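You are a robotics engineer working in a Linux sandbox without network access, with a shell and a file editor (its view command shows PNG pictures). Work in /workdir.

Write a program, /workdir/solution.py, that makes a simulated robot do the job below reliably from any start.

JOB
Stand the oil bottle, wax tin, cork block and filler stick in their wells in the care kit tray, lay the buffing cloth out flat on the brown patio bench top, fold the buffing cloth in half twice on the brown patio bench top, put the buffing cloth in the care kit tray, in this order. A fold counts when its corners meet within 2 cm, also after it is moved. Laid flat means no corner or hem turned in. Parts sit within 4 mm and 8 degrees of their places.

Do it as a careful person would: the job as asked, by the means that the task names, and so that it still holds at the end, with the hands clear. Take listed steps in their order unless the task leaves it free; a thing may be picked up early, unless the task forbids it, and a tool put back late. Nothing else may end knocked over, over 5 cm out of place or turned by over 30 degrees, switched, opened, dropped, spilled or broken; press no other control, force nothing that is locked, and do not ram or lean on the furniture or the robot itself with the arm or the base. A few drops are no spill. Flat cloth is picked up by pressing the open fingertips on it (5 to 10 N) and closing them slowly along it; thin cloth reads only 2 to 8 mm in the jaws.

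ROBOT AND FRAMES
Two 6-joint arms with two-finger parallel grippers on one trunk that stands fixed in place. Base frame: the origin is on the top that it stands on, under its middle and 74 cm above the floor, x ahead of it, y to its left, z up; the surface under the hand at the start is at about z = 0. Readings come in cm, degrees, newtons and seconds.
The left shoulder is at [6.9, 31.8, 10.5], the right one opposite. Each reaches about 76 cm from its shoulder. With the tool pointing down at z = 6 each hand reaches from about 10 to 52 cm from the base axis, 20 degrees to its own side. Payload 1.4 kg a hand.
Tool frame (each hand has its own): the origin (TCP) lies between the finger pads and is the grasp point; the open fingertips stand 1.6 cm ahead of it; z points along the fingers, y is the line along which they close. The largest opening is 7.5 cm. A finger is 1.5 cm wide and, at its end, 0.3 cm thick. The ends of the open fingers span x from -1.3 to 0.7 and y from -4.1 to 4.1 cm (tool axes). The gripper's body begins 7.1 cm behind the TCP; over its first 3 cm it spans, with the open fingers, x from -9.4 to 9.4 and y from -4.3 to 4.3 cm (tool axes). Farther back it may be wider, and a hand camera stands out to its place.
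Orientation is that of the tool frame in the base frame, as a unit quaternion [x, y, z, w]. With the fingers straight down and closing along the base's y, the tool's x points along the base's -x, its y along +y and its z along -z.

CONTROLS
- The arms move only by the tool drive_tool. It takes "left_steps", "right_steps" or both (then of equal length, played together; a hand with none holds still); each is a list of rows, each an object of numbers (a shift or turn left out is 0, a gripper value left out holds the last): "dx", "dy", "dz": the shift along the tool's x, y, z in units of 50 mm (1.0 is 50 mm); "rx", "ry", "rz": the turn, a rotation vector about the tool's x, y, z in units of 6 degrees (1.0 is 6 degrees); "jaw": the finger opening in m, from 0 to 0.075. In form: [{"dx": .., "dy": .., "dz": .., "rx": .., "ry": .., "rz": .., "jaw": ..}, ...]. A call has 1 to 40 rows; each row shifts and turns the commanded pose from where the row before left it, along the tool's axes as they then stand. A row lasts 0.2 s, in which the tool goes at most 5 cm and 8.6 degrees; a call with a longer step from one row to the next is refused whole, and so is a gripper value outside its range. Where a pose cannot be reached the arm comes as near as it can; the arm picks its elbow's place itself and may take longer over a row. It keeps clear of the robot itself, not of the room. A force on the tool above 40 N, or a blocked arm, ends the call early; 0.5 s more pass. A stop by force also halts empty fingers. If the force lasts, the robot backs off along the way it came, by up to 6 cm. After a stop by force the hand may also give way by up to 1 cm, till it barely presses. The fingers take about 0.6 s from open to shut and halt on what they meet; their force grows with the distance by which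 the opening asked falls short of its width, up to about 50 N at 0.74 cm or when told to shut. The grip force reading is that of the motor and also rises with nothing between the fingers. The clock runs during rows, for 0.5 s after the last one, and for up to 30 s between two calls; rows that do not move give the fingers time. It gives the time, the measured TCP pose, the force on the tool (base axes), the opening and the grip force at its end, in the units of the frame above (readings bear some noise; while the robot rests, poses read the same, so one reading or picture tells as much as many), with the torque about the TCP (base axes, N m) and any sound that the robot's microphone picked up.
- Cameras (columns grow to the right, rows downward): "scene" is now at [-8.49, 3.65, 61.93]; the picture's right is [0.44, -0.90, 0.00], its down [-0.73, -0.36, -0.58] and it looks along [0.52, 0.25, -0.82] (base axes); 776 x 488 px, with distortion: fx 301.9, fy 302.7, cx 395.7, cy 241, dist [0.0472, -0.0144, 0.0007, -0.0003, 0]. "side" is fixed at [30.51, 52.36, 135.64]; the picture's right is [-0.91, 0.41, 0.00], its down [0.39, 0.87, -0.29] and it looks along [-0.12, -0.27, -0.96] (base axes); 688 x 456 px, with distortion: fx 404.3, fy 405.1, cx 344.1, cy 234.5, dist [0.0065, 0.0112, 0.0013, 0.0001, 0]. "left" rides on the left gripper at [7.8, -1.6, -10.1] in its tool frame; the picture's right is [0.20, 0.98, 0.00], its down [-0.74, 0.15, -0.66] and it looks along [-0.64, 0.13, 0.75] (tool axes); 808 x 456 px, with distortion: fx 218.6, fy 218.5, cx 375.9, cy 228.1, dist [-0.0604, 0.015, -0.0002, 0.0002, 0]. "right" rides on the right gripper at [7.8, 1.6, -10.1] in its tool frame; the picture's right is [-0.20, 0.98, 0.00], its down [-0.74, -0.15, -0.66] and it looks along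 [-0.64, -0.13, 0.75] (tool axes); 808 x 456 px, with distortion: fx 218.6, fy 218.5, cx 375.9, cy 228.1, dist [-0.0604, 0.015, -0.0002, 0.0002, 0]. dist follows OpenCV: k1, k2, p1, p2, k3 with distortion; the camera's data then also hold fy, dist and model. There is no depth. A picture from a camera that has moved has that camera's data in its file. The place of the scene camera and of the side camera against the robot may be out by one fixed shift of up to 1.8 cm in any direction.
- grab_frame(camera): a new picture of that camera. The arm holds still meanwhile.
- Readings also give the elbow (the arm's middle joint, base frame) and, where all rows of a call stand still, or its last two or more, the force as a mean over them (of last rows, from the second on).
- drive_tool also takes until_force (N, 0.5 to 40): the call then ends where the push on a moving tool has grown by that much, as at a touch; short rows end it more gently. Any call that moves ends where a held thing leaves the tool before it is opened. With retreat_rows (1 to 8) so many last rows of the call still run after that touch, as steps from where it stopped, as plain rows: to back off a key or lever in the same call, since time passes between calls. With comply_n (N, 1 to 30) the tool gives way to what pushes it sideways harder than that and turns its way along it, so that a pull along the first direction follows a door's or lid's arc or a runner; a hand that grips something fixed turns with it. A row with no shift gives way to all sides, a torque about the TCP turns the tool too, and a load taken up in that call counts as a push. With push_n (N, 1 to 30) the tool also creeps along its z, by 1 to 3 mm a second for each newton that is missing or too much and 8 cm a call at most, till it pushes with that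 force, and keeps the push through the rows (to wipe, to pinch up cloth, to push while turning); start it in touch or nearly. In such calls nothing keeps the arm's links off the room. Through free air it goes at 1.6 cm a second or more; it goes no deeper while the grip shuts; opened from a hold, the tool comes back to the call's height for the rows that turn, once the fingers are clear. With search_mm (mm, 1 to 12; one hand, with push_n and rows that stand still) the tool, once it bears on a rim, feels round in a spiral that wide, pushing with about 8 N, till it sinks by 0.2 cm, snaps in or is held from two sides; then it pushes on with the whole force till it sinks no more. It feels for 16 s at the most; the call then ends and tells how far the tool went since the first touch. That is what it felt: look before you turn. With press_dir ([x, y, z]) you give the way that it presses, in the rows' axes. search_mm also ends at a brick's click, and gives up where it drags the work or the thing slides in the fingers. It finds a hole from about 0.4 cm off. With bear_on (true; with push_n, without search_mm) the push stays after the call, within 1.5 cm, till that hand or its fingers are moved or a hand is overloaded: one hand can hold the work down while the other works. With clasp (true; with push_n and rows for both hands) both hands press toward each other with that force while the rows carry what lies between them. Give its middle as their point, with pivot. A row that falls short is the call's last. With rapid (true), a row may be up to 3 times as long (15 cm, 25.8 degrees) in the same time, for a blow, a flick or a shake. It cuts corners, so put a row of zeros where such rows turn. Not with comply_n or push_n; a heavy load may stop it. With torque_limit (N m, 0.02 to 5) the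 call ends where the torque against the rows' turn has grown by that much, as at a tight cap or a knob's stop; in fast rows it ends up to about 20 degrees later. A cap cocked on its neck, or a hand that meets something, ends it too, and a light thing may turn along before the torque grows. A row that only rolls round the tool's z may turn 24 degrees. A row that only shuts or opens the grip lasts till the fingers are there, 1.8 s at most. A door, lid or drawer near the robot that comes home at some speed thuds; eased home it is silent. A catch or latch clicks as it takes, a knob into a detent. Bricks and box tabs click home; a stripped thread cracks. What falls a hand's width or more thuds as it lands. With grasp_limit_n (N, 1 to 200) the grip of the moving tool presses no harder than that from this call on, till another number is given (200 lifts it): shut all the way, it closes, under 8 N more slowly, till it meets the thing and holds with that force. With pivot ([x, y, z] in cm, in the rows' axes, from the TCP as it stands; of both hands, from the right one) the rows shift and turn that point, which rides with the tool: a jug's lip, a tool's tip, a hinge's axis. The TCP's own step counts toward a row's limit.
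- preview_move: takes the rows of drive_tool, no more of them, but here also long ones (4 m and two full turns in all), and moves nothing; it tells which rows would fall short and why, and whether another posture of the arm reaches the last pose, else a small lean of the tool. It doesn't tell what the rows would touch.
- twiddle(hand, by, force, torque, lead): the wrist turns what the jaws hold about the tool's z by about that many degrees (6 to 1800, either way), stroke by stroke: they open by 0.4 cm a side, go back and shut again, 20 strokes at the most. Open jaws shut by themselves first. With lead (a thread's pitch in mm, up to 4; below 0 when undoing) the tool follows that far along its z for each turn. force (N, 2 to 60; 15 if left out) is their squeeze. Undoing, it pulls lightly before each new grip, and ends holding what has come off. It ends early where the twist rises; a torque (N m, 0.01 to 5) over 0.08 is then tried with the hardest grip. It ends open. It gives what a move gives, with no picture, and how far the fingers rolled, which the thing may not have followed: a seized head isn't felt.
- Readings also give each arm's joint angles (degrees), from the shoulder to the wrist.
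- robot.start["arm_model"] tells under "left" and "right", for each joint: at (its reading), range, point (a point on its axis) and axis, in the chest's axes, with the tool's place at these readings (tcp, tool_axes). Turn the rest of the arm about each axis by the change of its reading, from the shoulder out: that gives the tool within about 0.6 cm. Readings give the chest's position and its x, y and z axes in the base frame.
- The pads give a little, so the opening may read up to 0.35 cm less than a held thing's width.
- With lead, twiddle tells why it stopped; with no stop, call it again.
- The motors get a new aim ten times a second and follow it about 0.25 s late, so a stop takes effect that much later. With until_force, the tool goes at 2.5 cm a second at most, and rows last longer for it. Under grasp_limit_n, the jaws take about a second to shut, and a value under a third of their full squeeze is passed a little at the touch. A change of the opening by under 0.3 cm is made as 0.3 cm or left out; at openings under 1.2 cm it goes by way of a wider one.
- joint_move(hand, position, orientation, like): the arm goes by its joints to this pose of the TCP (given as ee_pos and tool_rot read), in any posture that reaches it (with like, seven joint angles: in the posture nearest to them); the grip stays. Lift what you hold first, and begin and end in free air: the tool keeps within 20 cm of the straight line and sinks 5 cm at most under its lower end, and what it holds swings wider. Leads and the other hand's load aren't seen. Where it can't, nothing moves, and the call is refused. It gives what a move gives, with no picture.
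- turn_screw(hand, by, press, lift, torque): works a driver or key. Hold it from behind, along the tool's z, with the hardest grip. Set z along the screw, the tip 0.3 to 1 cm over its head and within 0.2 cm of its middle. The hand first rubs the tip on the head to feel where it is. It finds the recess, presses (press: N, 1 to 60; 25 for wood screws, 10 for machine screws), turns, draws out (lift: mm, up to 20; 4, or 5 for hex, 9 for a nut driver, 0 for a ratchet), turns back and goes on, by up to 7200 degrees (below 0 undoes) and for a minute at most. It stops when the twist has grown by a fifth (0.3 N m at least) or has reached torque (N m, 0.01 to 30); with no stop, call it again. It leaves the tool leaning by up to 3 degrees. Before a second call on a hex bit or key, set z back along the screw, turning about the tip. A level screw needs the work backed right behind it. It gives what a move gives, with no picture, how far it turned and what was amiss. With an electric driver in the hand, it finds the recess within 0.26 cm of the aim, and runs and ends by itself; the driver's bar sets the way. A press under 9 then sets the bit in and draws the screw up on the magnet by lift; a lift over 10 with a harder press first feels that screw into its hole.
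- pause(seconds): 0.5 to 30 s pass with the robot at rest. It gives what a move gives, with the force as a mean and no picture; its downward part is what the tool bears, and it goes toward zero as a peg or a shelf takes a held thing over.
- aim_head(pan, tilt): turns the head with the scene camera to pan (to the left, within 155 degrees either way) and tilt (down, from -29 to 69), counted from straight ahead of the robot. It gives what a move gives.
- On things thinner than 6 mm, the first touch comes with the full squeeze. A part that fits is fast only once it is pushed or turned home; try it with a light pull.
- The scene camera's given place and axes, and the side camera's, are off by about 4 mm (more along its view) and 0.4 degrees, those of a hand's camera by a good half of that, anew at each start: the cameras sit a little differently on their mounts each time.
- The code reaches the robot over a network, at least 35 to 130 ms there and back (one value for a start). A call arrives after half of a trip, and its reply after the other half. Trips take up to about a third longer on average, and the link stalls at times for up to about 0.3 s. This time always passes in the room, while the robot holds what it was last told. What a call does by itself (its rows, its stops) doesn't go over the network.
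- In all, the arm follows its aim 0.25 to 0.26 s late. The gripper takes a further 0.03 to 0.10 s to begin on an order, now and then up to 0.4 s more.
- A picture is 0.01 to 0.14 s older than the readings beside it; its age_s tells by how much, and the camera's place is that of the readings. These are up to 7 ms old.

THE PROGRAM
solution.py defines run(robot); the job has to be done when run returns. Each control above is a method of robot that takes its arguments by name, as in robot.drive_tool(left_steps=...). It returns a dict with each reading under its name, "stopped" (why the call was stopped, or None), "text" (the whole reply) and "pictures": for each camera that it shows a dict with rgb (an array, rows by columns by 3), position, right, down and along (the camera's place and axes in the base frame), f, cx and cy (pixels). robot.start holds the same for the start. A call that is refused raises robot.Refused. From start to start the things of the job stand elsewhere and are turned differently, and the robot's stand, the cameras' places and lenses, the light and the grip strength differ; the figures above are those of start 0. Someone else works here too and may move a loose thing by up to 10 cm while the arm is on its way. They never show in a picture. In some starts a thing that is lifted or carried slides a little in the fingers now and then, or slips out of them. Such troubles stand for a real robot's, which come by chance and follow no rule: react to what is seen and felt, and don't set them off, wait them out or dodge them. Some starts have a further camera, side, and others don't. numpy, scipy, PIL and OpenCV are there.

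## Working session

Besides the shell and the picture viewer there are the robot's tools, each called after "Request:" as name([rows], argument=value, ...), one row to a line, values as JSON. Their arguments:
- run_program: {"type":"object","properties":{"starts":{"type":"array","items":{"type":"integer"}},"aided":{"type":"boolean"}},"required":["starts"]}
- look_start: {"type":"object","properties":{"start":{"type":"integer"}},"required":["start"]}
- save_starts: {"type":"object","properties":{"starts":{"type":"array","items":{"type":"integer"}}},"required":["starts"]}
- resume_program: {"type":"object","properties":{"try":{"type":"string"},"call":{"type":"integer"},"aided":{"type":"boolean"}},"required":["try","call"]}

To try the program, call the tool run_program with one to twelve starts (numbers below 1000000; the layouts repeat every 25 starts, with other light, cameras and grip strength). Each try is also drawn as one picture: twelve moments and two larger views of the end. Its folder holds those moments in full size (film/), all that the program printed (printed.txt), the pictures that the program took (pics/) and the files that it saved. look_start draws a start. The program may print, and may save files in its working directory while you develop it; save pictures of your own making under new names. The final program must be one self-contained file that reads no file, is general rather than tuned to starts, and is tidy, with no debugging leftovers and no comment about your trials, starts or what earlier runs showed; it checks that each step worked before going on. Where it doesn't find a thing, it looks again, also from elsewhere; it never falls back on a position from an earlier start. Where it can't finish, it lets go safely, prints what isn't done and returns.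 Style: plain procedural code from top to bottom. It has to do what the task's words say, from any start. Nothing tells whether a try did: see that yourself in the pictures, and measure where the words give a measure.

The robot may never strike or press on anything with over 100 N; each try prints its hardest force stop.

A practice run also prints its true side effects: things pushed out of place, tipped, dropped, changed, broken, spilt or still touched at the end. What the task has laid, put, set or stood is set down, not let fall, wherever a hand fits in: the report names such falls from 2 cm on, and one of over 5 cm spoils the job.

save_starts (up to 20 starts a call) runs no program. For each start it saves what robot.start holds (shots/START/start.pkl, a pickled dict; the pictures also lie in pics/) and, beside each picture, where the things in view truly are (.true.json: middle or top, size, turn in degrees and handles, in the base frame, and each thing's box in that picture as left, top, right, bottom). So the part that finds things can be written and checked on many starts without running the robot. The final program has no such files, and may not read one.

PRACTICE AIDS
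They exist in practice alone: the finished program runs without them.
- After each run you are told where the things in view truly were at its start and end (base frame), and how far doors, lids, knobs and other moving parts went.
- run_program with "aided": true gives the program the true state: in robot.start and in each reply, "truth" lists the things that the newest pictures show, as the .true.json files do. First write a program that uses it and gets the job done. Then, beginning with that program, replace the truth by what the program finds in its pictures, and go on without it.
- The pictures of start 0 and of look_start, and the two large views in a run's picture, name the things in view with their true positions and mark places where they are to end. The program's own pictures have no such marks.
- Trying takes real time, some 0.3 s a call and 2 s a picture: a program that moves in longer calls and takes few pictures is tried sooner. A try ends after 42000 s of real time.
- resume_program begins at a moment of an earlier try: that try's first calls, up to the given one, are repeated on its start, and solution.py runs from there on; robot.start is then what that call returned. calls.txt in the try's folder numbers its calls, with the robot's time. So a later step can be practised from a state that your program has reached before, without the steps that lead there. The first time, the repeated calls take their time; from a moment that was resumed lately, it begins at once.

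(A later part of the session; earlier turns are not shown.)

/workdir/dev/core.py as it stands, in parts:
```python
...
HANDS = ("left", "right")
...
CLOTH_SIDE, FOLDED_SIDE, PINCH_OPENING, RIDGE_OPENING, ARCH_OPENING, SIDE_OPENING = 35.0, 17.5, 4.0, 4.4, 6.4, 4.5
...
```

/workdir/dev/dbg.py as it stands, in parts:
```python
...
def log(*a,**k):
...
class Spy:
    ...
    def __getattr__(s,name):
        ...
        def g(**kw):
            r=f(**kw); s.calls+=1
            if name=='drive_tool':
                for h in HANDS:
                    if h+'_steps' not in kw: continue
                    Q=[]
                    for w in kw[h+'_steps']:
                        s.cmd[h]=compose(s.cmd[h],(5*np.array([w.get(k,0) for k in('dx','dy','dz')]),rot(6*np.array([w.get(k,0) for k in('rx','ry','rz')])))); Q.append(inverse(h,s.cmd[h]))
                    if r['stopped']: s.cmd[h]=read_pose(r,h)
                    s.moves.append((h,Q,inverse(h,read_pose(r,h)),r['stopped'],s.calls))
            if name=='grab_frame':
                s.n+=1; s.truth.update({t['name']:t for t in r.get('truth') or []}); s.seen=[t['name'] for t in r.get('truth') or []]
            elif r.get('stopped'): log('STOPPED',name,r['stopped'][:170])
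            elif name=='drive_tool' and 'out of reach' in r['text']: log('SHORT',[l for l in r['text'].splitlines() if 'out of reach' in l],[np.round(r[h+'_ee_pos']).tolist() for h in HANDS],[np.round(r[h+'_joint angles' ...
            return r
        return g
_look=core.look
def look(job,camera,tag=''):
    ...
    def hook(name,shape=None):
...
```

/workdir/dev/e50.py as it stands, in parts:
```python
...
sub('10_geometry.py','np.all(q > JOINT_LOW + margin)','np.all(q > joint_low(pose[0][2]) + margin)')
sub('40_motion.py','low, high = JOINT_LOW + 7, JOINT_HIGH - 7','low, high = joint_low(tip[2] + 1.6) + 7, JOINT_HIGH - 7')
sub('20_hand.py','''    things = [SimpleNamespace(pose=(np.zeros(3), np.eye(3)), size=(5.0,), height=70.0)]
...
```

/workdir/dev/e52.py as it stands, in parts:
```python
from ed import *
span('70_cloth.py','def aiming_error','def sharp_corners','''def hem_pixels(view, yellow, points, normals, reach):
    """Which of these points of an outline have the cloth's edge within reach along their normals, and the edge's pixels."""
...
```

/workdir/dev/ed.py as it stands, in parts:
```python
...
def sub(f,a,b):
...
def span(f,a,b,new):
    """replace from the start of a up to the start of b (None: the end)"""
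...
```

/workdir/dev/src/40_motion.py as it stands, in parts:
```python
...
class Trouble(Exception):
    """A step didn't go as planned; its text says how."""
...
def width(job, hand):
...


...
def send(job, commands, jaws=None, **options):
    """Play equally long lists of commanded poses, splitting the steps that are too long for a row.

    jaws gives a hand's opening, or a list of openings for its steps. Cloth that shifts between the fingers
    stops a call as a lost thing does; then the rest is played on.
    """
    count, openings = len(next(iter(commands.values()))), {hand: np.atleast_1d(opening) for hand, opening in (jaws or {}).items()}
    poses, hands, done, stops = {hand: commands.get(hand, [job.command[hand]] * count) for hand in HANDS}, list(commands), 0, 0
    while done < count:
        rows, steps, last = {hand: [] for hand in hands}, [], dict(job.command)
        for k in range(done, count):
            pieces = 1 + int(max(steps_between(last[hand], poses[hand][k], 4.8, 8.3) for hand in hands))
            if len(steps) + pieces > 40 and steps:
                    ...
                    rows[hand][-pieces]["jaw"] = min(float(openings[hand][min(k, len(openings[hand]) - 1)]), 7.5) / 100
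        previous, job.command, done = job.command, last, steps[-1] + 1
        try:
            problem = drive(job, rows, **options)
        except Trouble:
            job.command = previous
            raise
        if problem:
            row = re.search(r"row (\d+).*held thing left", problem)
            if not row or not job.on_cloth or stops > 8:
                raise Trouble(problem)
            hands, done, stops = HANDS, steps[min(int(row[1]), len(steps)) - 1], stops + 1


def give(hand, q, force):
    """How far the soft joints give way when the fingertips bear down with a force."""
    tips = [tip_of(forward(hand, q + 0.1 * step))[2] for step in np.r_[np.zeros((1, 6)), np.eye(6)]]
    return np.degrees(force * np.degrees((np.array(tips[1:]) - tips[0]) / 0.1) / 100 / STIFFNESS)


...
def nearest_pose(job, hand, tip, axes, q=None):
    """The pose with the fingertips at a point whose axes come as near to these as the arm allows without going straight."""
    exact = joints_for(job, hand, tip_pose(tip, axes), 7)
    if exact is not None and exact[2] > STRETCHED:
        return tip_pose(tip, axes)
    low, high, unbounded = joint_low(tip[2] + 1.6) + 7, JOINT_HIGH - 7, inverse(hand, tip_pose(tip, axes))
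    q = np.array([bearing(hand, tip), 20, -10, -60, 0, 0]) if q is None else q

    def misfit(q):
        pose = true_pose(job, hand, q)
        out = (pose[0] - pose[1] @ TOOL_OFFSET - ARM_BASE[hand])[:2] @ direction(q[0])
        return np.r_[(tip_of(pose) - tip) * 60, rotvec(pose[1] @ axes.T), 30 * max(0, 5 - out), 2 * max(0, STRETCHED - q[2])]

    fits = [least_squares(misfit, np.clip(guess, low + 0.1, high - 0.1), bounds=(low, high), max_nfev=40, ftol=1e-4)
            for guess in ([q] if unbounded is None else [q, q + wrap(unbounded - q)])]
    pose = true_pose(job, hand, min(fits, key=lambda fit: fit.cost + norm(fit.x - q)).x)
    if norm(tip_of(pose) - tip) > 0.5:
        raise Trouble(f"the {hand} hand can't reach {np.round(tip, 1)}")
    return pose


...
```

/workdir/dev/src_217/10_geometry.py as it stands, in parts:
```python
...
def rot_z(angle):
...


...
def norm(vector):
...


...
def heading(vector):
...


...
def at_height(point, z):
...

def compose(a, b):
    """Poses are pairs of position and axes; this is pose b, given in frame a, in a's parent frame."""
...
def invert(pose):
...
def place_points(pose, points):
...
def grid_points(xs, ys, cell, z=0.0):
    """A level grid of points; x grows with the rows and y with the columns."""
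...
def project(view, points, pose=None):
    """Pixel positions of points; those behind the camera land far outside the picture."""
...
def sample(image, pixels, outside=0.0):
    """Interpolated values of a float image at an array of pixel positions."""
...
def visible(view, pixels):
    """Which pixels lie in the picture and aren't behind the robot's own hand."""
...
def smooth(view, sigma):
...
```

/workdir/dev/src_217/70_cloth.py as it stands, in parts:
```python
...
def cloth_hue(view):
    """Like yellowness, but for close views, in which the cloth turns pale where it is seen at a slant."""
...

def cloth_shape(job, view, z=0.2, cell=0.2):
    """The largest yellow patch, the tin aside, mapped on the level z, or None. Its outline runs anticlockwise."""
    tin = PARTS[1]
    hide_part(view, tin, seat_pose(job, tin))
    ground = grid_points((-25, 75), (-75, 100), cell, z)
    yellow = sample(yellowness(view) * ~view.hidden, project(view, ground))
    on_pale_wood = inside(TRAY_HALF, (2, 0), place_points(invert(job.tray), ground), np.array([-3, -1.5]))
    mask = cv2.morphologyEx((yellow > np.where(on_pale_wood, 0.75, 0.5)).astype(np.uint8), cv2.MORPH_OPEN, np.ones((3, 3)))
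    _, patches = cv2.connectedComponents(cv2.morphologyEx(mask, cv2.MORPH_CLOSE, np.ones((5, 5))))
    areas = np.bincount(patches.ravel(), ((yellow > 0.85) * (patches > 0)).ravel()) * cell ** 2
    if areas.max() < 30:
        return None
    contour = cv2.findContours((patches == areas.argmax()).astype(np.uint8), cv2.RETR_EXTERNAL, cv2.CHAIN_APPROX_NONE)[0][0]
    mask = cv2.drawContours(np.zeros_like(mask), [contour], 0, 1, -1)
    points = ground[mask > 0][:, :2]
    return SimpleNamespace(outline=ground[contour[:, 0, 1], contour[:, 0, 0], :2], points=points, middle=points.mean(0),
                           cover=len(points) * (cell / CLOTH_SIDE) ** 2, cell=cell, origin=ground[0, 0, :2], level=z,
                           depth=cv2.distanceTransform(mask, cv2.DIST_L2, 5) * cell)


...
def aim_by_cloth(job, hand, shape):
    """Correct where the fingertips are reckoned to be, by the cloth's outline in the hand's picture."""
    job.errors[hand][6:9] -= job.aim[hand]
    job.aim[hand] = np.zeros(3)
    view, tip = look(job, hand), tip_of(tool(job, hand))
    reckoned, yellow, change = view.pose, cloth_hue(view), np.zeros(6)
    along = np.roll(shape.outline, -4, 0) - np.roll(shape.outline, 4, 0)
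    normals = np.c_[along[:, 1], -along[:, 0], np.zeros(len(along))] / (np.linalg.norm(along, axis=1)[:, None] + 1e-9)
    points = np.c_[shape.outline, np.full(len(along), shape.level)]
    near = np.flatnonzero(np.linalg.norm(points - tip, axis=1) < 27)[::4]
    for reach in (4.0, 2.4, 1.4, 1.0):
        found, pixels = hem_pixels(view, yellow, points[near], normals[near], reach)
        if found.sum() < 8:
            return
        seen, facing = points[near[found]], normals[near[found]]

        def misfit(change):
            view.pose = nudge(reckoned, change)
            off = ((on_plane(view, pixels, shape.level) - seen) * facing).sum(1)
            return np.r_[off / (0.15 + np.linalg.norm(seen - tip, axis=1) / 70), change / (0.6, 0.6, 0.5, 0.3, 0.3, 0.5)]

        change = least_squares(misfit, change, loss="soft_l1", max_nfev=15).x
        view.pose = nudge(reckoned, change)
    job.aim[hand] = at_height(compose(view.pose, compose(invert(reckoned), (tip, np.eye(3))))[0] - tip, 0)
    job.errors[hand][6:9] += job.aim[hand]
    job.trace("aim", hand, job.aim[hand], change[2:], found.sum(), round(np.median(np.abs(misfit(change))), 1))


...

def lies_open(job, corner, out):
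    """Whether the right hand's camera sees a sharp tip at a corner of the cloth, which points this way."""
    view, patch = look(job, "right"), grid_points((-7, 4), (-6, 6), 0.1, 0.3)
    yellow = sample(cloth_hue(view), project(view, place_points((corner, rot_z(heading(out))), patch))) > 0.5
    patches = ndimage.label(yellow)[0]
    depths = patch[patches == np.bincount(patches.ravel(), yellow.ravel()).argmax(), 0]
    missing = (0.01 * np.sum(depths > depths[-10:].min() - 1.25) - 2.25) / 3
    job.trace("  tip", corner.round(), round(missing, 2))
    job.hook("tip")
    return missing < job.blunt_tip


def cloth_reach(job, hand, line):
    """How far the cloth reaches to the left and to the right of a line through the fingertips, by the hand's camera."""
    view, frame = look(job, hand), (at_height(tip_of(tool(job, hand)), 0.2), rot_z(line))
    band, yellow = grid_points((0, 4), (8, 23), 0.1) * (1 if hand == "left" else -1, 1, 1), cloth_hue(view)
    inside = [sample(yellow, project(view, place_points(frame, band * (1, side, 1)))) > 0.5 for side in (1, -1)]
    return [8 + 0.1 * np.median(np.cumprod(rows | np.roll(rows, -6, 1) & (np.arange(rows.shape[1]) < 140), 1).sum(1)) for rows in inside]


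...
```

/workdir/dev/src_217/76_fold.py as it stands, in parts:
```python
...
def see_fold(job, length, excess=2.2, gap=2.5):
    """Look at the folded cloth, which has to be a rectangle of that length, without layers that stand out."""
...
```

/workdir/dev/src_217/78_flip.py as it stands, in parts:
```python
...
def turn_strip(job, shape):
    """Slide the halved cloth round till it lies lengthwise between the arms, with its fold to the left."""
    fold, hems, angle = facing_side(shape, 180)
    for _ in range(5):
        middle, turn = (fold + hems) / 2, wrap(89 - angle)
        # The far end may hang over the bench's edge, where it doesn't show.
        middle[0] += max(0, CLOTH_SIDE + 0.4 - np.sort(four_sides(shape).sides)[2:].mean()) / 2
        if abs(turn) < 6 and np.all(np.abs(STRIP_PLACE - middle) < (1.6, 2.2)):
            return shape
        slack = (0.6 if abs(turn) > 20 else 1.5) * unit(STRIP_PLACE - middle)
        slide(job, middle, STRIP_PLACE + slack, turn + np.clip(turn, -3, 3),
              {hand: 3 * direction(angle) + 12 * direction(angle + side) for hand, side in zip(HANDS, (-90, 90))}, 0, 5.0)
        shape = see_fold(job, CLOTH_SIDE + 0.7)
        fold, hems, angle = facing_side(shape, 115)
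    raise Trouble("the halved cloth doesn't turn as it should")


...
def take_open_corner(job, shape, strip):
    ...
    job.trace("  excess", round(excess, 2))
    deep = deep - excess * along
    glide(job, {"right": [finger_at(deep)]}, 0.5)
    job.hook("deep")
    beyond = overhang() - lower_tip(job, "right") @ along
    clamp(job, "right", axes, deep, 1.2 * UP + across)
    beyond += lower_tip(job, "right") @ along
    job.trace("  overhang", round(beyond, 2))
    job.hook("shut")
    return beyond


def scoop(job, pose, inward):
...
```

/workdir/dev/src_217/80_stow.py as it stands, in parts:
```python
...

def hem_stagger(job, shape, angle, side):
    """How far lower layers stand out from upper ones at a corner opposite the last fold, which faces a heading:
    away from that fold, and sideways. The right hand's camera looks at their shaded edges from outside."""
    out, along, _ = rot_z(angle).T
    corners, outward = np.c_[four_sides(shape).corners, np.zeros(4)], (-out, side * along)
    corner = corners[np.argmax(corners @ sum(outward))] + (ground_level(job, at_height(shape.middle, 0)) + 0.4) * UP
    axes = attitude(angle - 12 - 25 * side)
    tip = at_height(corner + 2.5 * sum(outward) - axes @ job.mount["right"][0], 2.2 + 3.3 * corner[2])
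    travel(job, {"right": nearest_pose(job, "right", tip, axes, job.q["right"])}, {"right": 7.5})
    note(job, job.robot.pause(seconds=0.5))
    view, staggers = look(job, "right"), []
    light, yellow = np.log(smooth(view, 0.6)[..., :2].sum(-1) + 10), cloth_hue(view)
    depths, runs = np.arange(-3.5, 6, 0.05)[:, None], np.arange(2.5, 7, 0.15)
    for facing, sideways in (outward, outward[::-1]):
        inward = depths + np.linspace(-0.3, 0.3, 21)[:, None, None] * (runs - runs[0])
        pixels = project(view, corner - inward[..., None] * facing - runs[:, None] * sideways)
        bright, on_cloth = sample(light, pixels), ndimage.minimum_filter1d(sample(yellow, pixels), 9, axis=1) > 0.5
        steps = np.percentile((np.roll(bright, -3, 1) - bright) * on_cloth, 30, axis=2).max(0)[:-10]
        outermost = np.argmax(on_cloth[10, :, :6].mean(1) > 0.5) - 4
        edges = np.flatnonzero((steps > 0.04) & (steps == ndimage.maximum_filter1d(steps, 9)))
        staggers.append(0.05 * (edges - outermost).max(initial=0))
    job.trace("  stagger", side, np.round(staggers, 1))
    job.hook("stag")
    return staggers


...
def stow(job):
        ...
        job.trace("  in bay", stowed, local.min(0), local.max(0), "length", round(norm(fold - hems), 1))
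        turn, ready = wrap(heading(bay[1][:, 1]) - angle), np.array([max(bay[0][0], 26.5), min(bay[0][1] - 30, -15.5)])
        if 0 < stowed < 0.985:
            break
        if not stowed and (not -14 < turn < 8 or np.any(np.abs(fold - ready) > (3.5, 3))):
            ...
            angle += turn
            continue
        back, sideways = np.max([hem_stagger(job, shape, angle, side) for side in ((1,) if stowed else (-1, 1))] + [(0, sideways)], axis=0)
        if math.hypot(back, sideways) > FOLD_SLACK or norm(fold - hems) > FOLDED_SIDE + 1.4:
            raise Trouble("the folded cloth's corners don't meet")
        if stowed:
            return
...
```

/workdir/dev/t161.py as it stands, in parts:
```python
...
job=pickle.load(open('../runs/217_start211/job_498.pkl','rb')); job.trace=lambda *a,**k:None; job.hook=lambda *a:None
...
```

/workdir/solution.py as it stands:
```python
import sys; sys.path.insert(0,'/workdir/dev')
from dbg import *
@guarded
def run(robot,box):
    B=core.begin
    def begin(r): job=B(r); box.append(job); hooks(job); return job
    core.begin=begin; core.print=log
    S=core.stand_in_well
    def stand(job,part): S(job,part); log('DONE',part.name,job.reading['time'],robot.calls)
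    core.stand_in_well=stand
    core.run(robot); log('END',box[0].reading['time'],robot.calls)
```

```bash
cd /workdir/dev; python3 - <<'E'
from ed import *
sub('40_motion.py','fit.cost + norm(fit.x - q))','norm(fit.fun) + norm(fit.x - q) / 3)')
sub('40_motion.py','''    jaws gives a hand's opening, or a list of openings for its steps. Cloth that shifts between the fingers
    stops a call as a lost thing does; then the rest is played on.''','''    jaws gives a hand's opening, or a list of openings for its steps. Cloth that shifts between the fingers
    stops a call as a lost thing does; then the rest is played on, as it is after a row that only just falls short.''')
span('40_motion.py','            row = re.search(','def give(','''            row = re.search(r"row (\\d+).*(held thing left|short by [01]\\.\\d cm and \\d\\.\\d degrees)", problem)
            if not row or not job.on_cloth or stops > 8:
                raise Trouble(problem)
            hands, done, stops = HANDS, steps[min(int(row[1]), len(steps)) - 1] + ("short" in row[2]), stops + 1


''')
sub('70_cloth.py','''    job.aim[hand] = at_height(compose(view.pose, compose(invert(reckoned), (tip, np.eye(3))))[0] - tip, 0)
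    job.errors[hand][6:9] += job.aim[hand]
''','''    aim = at_height(compose(view.pose, compose(invert(reckoned), (tip, np.eye(3))))[0] - tip, 0)
    # More than this comes of folds that stand high, not of the arm.
    job.aim[hand] = aim * (norm(aim) < 2)
    job.errors[hand][6:9] += job.aim[hand]
''')
span('70_cloth.py','def lies_open(','def cloth_reach(','''def lies_open(job, corner, out):
    """Whether the right hand's camera sees a sharp tip and no pleat at a corner of the cloth, which points this way."""
    view, patch = look(job, "right"), grid_points((-9, 4), (-8, 8), 0.1, 0.3)
    pixels = project(view, place_points((corner, rot_z(heading(out))), patch))
    yellow = sample(cloth_hue(view), pixels) > 0.5
    patches = ndimage.label(yellow)[0]
    cloth = patches == np.bincount(patches.ravel(), yellow.ravel()).argmax()
    depths, inner = patch[cloth, 0], ndimage.binary_erosion(cloth, iterations=2) & visible(view, pixels)
    missing = (0.01 * np.sum(depths > depths[-10:].min() - 1.25) - 2.25) / 3
    light = sample(cloth_light(view, 1.0), pixels) * inner
    pleat = np.sort((ndimage.black_tophat(light, 7) * inner).ravel())[-15]
    job.trace("  tip", corner.round(), round(missing, 2), round(pleat, 2))
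    job.hook("tip")
    return max(missing, 5.8 * pleat) < job.blunt_tip


''')
sub('70_cloth.py','''def cloth_shape(''','''def cloth_light(view, sigma):
    """The logarithm of the brightness in the cloth's own colours."""
    return np.log(smooth(view, sigma)[..., :2].sum(-1) + 10)


def cloth_shape(''')
sub('80_stow.py','np.log(smooth(view, 0.6)[..., :2].sum(-1) + 10), cloth_hue(view)','cloth_light(view, 0.6), cloth_hue(view)')
sub('78_flip.py','''    job.hook("shut")
    return beyond''','''    job.hook("shut")
    if width(job, "right") < 0.19:
        raise Trouble("the fingers don't get hold of both layers")
    return beyond''')
sub('78_flip.py','shape = see_fold(job, CLOTH_SIDE + 0.7)','shape = see_fold(job, CLOTH_SIDE + 0.7, 3.0, 4.0)')
sub('80_stow.py','def hem_stagger(job, shape, angle, side):','def hem_stagger(job, shape, angle, side, reach):')
sub('80_stow.py','''    away from that fold, and sideways. The right hand's camera looks at their shaded edges from outside."""''','''    away from that fold, and sideways. The right hand's camera looks for their shaded edges, up to a reach from the rim."""''')
sub('80_stow.py','np.arange(-3.5, 6, 0.05)','np.arange(-3.5, reach + 0.5, 0.05)')
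sub('80_stow.py','''        back, sideways = np.max([hem_stagger(job, shape, angle, side) for side in ((1,) if stowed else (-1, 1))] + [(0, sideways)], axis=0)
''','''        checks = [(1, 3.0)] if stowed else [(-1, 5.5), (1, 5.5)]
        back, sideways = np.max([hem_stagger(job, shape, angle, *check) for check in checks] + [(0, sideways)], axis=0)
''')
sub('./dbg.py',"""log('STOPPED',name,r['stopped'][:170])""","""log('STOPPED',name,r['stopped'][:170],*([] if 'held thing' in r['stopped'] else ['\\n   WHERE',s.calls,[f.name for f in __import__('traceback').extract_stack()[-7:-3]],*[(h,np.round(r[h+'_ee_pos'],1).tolist(),np.round(r[h+'_joint angles']).tolist(),r[h+'_force'],[np.round([w.get(k,0) for k in('dx','dy','dz','rx','ry','rz')],1).tolist() for w in kw.get(h+'_steps',[])[:3]]) for h in HANDS],'PREV',s.prev]))""")
sub('./dbg.py',"""            return r
        return g""","""            s.prev=[(np.round(r[h+'_ee_pos'],1).tolist(),r[h+'_force']) for h in HANDS if h+'_force' in r]
            return r
        return g""")
E
python3 build.py lint; python3 t161.py | head -3; time python3 t144.py
```

```text
part_edges shadows above
pick shadows hover
hem_pixels shadows inside
cloth_reach shadows inside
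sharp_corners shadows outline
stretches shadows outline
lines 2557 longest 149 over 140 8
[-0.08 -0.69  1.7  -3.18 -1.38  5.27  0.29  0.39  0.2 ] {'left': array([0.77, 0.25, 0.  ]), 'right': array([ 1.3 , -0.75,  0.  ])}
-90.5 32 [-12.  -6.  32. -53.   8.  96.] [-23. -23.  50. -43.  14. 107.]
-90.5 32.2 [-13.  -6.  31. -53.   8.  97.] [-24. -23.  50. -43.  14. 107.]
(32.5, 12) in gap,clL,clR [15.   1.1  1.8] at [22. -5. -1.] [ 21. -36.   1.] tilt [89. 70.]
(32.5, 12) fold gap,clL,clR [13.2  1.4  3. ] at [55. -8.  9.] [ 22. -37.   6.] tilt [65. 41.]
(32.5, 12) turn gap,clL,clR [ 6.1 -1.8  1.9] at [ 48. -10.  -3.] [ 27. -30.  -1.] tilt [34. 30.]
(32.5, 12) open gap,clL,clR [-2.6 -4.  -0.1] at [ 28. -19.  -7.] [ 30. -29.   1.] tilt [39. 66.]
(32.5, 12) closed gap,clL,clR [-0.2  2.3  0.9] at [ 24. -10.  -2.] [ 25. -24.   2.] tilt [36. 66.]
(32.5, 12) over gap,clL,clR [8.5 2.2 0.3] at [ 47. -12.   7.] [ 52. -24.   2.] tilt [43. 70.]
(32.5, 12) take gap,clL,clR [-0.6  0.8  3.6] at [ 28. -17.   2.] [ 24. -25.   0.] tilt [62. 30.]
(32.5, 12) in gap,clL,clR [15.1  1.6 13.9] at [25. 18.  2.] [ 17. -59.  23.] tilt [60. 30.]
(32.5, 12) park gap,clL,clR [46.1  3.2 13.9] at [25. 21.  9.] [ 17. -59.  23.] tilt [34. 30.]
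(27.5, 12) in gap,clL,clR [15.   1.1  1.8] at [22. -5. -1.] [ 21. -36.   4.] tilt [80. 63.]
(27.5, 12) fold gap,clL,clR [4.5 2.5 3.2] at [33. -5. -2.] [ 22. -37.   7.] tilt [58. 33.]
(27.5, 12) turn gap,clL,clR [ 6.8 -1.9  1.9] at [ 53. -15.  -5.] [ 27. -30.  -1.] tilt [38. 30.]
(27.5, 12) open gap,clL,clR [-2.6 -4.  -0.1] at [ 28. -19.  -7.] [ 30. -29.   1.] tilt [43. 66.]
(27.5, 12) closed gap,clL,clR [-0.2  2.3  0.9] at [ 24. -10.  -2.] [ 25. -24.   2.] tilt [36. 66.]
(27.5, 12) over gap,clL,clR [8.5 3.  0.3] at [ 26. -10.  -1.] [ 52. -24.   2.] tilt [44. 70.]
(27.5, 12) take gap,clL,clR [-0.7  0.8  3.3] at [ 24. -22.   2.] [ 22. -25.   0.] tilt [62. 30.]
(27.5, 12) in gap,clL,clR [13.7  0.5 13.9] at [20. 18.  2.] [ 17. -59.  23.] tilt [60. 30.]
(27.5, 12) park gap,clL,clR [46.3  2.3 13.9] at [21. 21.  9.] [ 17. -59.  23.] tilt [37. 30.]
(32.5, 22) in gap,clL,clR [15.5  3.1  1.8] at [21. -2. -1.] [ 22. -31.   0.] tilt [85. 69.]
(32.5, 22) fold gap,clL,clR [10.6  2.5  2.4] at [37. -2. -2.] [ 22. -34.   6.] tilt [62. 41.]
(32.5, 22) turn gap,clL,clR [ 6.4 -1.5  1.9] at [ 53. -15.  -5.] [ 28. -29.  -1.] tilt [34. 30.]
(32.5, 22) open gap,clL,clR [-2.6 -4.  -0.1] at [ 28. -19.  -7.] [ 30. -29.   1.] tilt [39. 66.]
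(32.5, 22) closed gap,clL,clR [-0.2  2.3  0.9] at [ 24. -10.  -2.] [ 25. -24.   2.] tilt [36. 66.]
(32.5, 22) over gap,clL,clR [8.5 3.  0.3] at [ 26. -10.  -1.] [ 52. -24.   2.] tilt [38. 70.]
(32.5, 22) take gap,clL,clR [-0.7  0.8  3.5] at [ 28. -14.   2.] [ 24. -22.   0.] tilt [62. 30.]
(32.5, 22) in gap,clL,clR [16.7  1.6 13.9] at [25. 28.  2.] [ 17. -59.  23.] tilt [60. 30.]
(32.5, 22) park gap,clL,clR [47.7  3.5 13.9] at [25. 31.  9.] [ 17. -59.  23.] tilt [34. 30.]
real	0m49.363s
user	0m43.306s
sys	0m0.197s
```

```bash
cd /workdir/dev; cat > fs.py <<'E'
import glob,re,sys,numpy as np
np.set_printoptions(precision=1,suppress=True,linewidth=220,sign=' ')
R=[]
for f in sorted(sum([glob.glob(f'/workdir/runs/{r}*/log.txt') for r in sys.argv[1].split(',')],[])):
    cur={}
    for l in open(f):
        if l.startswith('  overhang'): cur['o']=float(l.split()[1])
        if l.startswith('# '):
            n=l.split()[1]; V=[np.array(x.replace(',',' ').split(),float) for x in re.findall(r'\[(.*?)\]',l)]
            cur[n]=dict(B=V[0],rel=np.array(V[1:4]),held=np.array(V[4:6]),w=V[6],z=float(re.search(r' z (\S+)',l)[1]),M=float(re.search(r'MAX (\S+)',l)[1]))
            if n=='end' and cur[n]['M']<4:
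                e=cur['end']; a=cur['arc']
                print(f.split('/')[-2],'MAX',e['M'],'far',e['rel'][0],'up',e['rel'][1],e['rel'][2],'z',a['z'],'o',cur.get('o'),'deep',cur['deep']['held'][:,:2].ravel(),'arcZ',a['rel'][1:,2],'w',a['w'][1],'Bmove',(e['B']-a['B'])[:2])
                R.append(np.r_[e['rel'].ravel(),a['z']])
R=np.array(R); np.set_printoptions(precision=2); print(R.mean(0)); print(R.std(0))
E
python3 fs.py 210,211,212,213,214,215,216,217
```

```text
215_start190 MAX 2.2 far [-0.1  0.1  0.2] up [ 0.2  0.3  0.7] [ 0.5  1.9  1. ] z 1.8 o 2.81 deep [-3.2 -3.1 -3.  -3. ] arcZ [ 4.6  4.6] w 0.26 Bmove [ 0.1 -0.2]
216_start197 MAX 1.9 far [-0.5  0.3  1.1] up [ 0.8  1.3  0.2] [ 0.7  0.8  1.1] z 1.8 o 2.61 deep [-4.3 -1.7 -4.  -2.6] arcZ [ 3.9  5.7] w 0.24 Bmove [ 0.  0.]
216_start198 MAX 1.0 far [ 0.   0.2  0.2] up [-0.1  0.   0.3] [ 0.6  0.5  0.7] z 1.7 o 2.96 deep [-3.4 -2.9 -3.9 -3. ] arcZ [ 4.   5.3] w 0.25 Bmove [ 0.1 -0.2]
216_start199 MAX 2.3 far [ 0.6 -0.4  0.3] up [ 0.2 -0.1  0.4] [ 0.   0.9  2.1] z 1.6 o 3.21 deep [-3.2 -2.1 -3.6 -2.3] arcZ [ 3.2  4.6] w 0.25 Bmove [ 0.2 -0.2]
216_start200 MAX 1.5 far [ 0.2  0.3  0.3] up [ 0.1  0.6  0.8] [ 0.3  1.1  1. ] z 1.8 o 3.51 deep [-4.4 -2.9 -4.2 -2.9] arcZ [ 4.2  5.7] w 0.25 Bmove [-0.1 -1.1]
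216_start201 MAX 0.9 far [-0.1  0.   0.2] up [ 0.2 -0.2  0.6] [ 0.3  0.   0.9] z 1.7 o 3.18 deep [-4.8 -2.3 -4.6 -2.4] arcZ [ 4.1  4.8] w 0.26 Bmove [ 0.1  0. ]
216_start202 MAX 1.3 far [-0.3  0.   0.2] up [-0.9 -0.4  0.2] [-0.6  0.   1.1] z 1.6 o 3.46 deep [-4.6 -3.4 -4.5 -3.6] arcZ [ 3.7  4.7] w 0.26 Bmove [ 0.1 -0.4]
216_start203 MAX 1.3 far [-0.1  0.   0.2] up [ 0.5 -1.1  0.1] [ 0.2 -0.6  0.4] z 1.8 o 2.45 deep [-4.  -2.7 -3.5 -3.2] arcZ [ 4.9  5.3] w 0.24 Bmove [ 0.1 -0.1]
216_start204 MAX 1.1 far [ 0.   0.1  0.8] up [ 0.   0.3  0.9] [ 0.4  0.5  0.9] z 1.8 o 2.75 deep [-3.5 -2.6 -3.6 -3.1] arcZ [ 4.7  5.3] w 0.24 Bmove [ 0.  -0.5]
216_start205 MAX 2.6 far [ 0.1  0.1  0.1] up [ 1.1  2.3 -0.1] [ 1.5  1.8  0.5] z 1.9 o 2.42 deep [-3.6 -2.  -3.5 -3. ] arcZ [ 2.6  5. ] w 0.24 Bmove [-0.3 -0.5]
216_start205 MAX 1.6 far [-0.7  0.3  0.7] up [-0.1 -0.1  1.3] [ 0.4  1.1  1.1] z 1.8 o 2.65 deep [-4.6 -2.8 -4.5 -2.6] arcZ [ 4.8  5.2] w 0.24 Bmove [ 0.1 -0.3]
216_start206 MAX 2.5 far [-0.1 -1.4  0.3] up [ 1.2 -2.1  0.4] [ 1.5 -1.5  0.9] z 1.7 o 3.02 deep [-4.  -2.2 -3.8 -2.2] arcZ [ 2.6  4.1] w 0.24 Bmove [ 0.1 -0.1]
216_start207 MAX 1.5 far [-0.3 -0.2  0.1] up [ 0.7 -0.3  0.5] [ 0.9  0.4  0.7] z 1.7 o 2.64 deep [-4.5 -2.8 -4.2 -2.8] arcZ [ 5.2  5.6] w 0.25 Bmove [ 0.1  0. ]
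216_start208 MAX 1.8 far [-0.4  0.   0.2] up [ 0.6 -0.4  0. ] [ 1.3  0.6  0.5] z 1.8 o 3.13 deep [-4.9 -1.4 -4.7 -1.1] arcZ [ 3.8  4.4] w 0.25 Bmove [ 0.  -0.2]
217_start209 MAX 0.9 far [ 0.   0.3  0.2] up [-0.3  0.2  0.3] [ 0.   0.8  0.5] z 1.8 o 3.02 deep [-3.6 -1.7 -3.7 -1.7] arcZ [ 4.9  5.2] w 0.24 Bmove [ 0.4 -0.2]
217_start210 MAX 3.2 far [-2.3  1.5  0.2] up [-0.7  1.8  0.6] [-0.3  2.7  1.7] z 1.8 o 4.11 deep [-5.5 -1.8 -6.1 -2.6] arcZ [ 2.9  5.4] w 0.24 Bmove [ 0.  0.]
217_start212 MAX 1.4 far [-0.1  0.1  0.2] up [ 1.   0.1  0.6] [ 1.2 -0.2  0.5] z 1.6 o 2.66 deep [-3.6 -2.6 -4.  -2. ] arcZ [ 5.4  5.1] w 0.25 Bmove [ 0.  0.]
217_start213 MAX 1.8 far [ 0.1 -0.1  0.3] up [ 0.   0.4  0.4] [ 1.3  0.3  1.2] z 1.8 o 2.59 deep [-2.9 -1.5 -3.5 -2.5] arcZ [ 4.  6.] w 0.25 Bmove [-0.1 -0.2]
217_start214 MAX 2.8 far [-0.3  0.6  0.3] up [ 1.2  0.6  1.8] [ 1.6  1.2  2. ] z 1.2 o 3.06 deep [-4.7 -2.2 -4.4 -2.4] arcZ [ 3.4  5.6] w 0.24 Bmove [-0.1 -0.7]
217_start215 MAX 2.6 far [-0.6  0.2  0.4] up [ 0.2  1.9  0.6] [-0.2  2.5  0.7] z 1.7 o 3.14 deep [-5.5 -1.8 -4.6 -2.6] arcZ [ 3.1  4.5] w 0.24 Bmove [-0.1 -0.1]
217_start215 MAX 1.9 far [-0.6  0.2  0.2] up [ 0.   1.5  1.2] [-0.2  1.2  1.3] z 1.8 o 2.96 deep [-5.1 -2.2 -4.4 -3.2] arcZ [ 4.   4.8] w 0.24 Bmove [ 0.  -0.1]
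217_start216 MAX 0.7 far [-0.2  0.3  0.2] up [ 0.  -0.4  0.2] [ 0.3  0.   0.6] z 1.8 o 2.9 deep [-3.5 -2.6 -3.5 -2.6] arcZ [ 4.7  5.4] w 0.26 Bmove [ 0.1 -0.1]
217_start218 MAX 1.7 far [ 0.   0.1  0.2] up [ 0.5 -0.3  1.2] [ 1.1  0.3  1.3] z 1.6 o 2.93 deep [-4.1 -2.4 -4.4 -2.4] arcZ [ 5.   5.5] w 0.23 Bmove [-0.1 -0.4]
217_start220 MAX 0.7 far [ 0.5 -0.1  0.1] up [ 0.2 -0.5  0.2] [ 0.1 -0.5  0.5] z 1.7 o 3.24 deep [-3.6 -3.1 -3.9 -3.3] arcZ [ 3.7  4.4] w 0.24 Bmove [ 0.  -0.2]
[-0.22  0.1   0.3   0.28  0.22  0.56  0.54  0.66  0.97  1.72]
[ 0.53  0.46  0.23  0.54  0.97  0.45  0.62  0.95  0.46  0.14]
```

```bash
cd /workdir/dev && python3 build.py lint; python3 t144.py 2>&1 | tail -3; wc -l src/*
```

```text
part_edges shadows above
pick shadows hover
hem_pixels shadows inside
cloth_reach shadows inside
sharp_corners shadows outline
stretches shadows outline
lines 2557 longest 149 over 140 8
(32.5, 22) take gap,clL,clR [-0.7  0.8  3.5] at [ 28. -14.   2.] [ 24. -22.   0.] tilt [62. 30.]
(32.5, 22) in gap,clL,clR [16.7  1.6 13.9] at [25. 28.  2.] [ 17. -59.  23.] tilt [60. 30.]
(32.5, 22) park gap,clL,clR [47.7  3.5 13.9] at [25. 31.  9.] [ 17. -59.  23.] tilt [34. 30.]
    82 src/00_head.py
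   247 src/10_geometry.py
    83 src/20_hand.py
   157 src/30_tray.py
   283 src/40_motion.py
   115 src/50_looking.py
   172 src/60_part_sight.py
    91 src/62_parts.py
   233 src/64_stand.py
   185 src/70_cloth.py
   169 src/72_pinch.py
   260 src/74_flatten.py
   126 src/76_fold.py
   218 src/78_flip.py
   114 src/80_stow.py
    45 src/90_run.py
  2580 total
```

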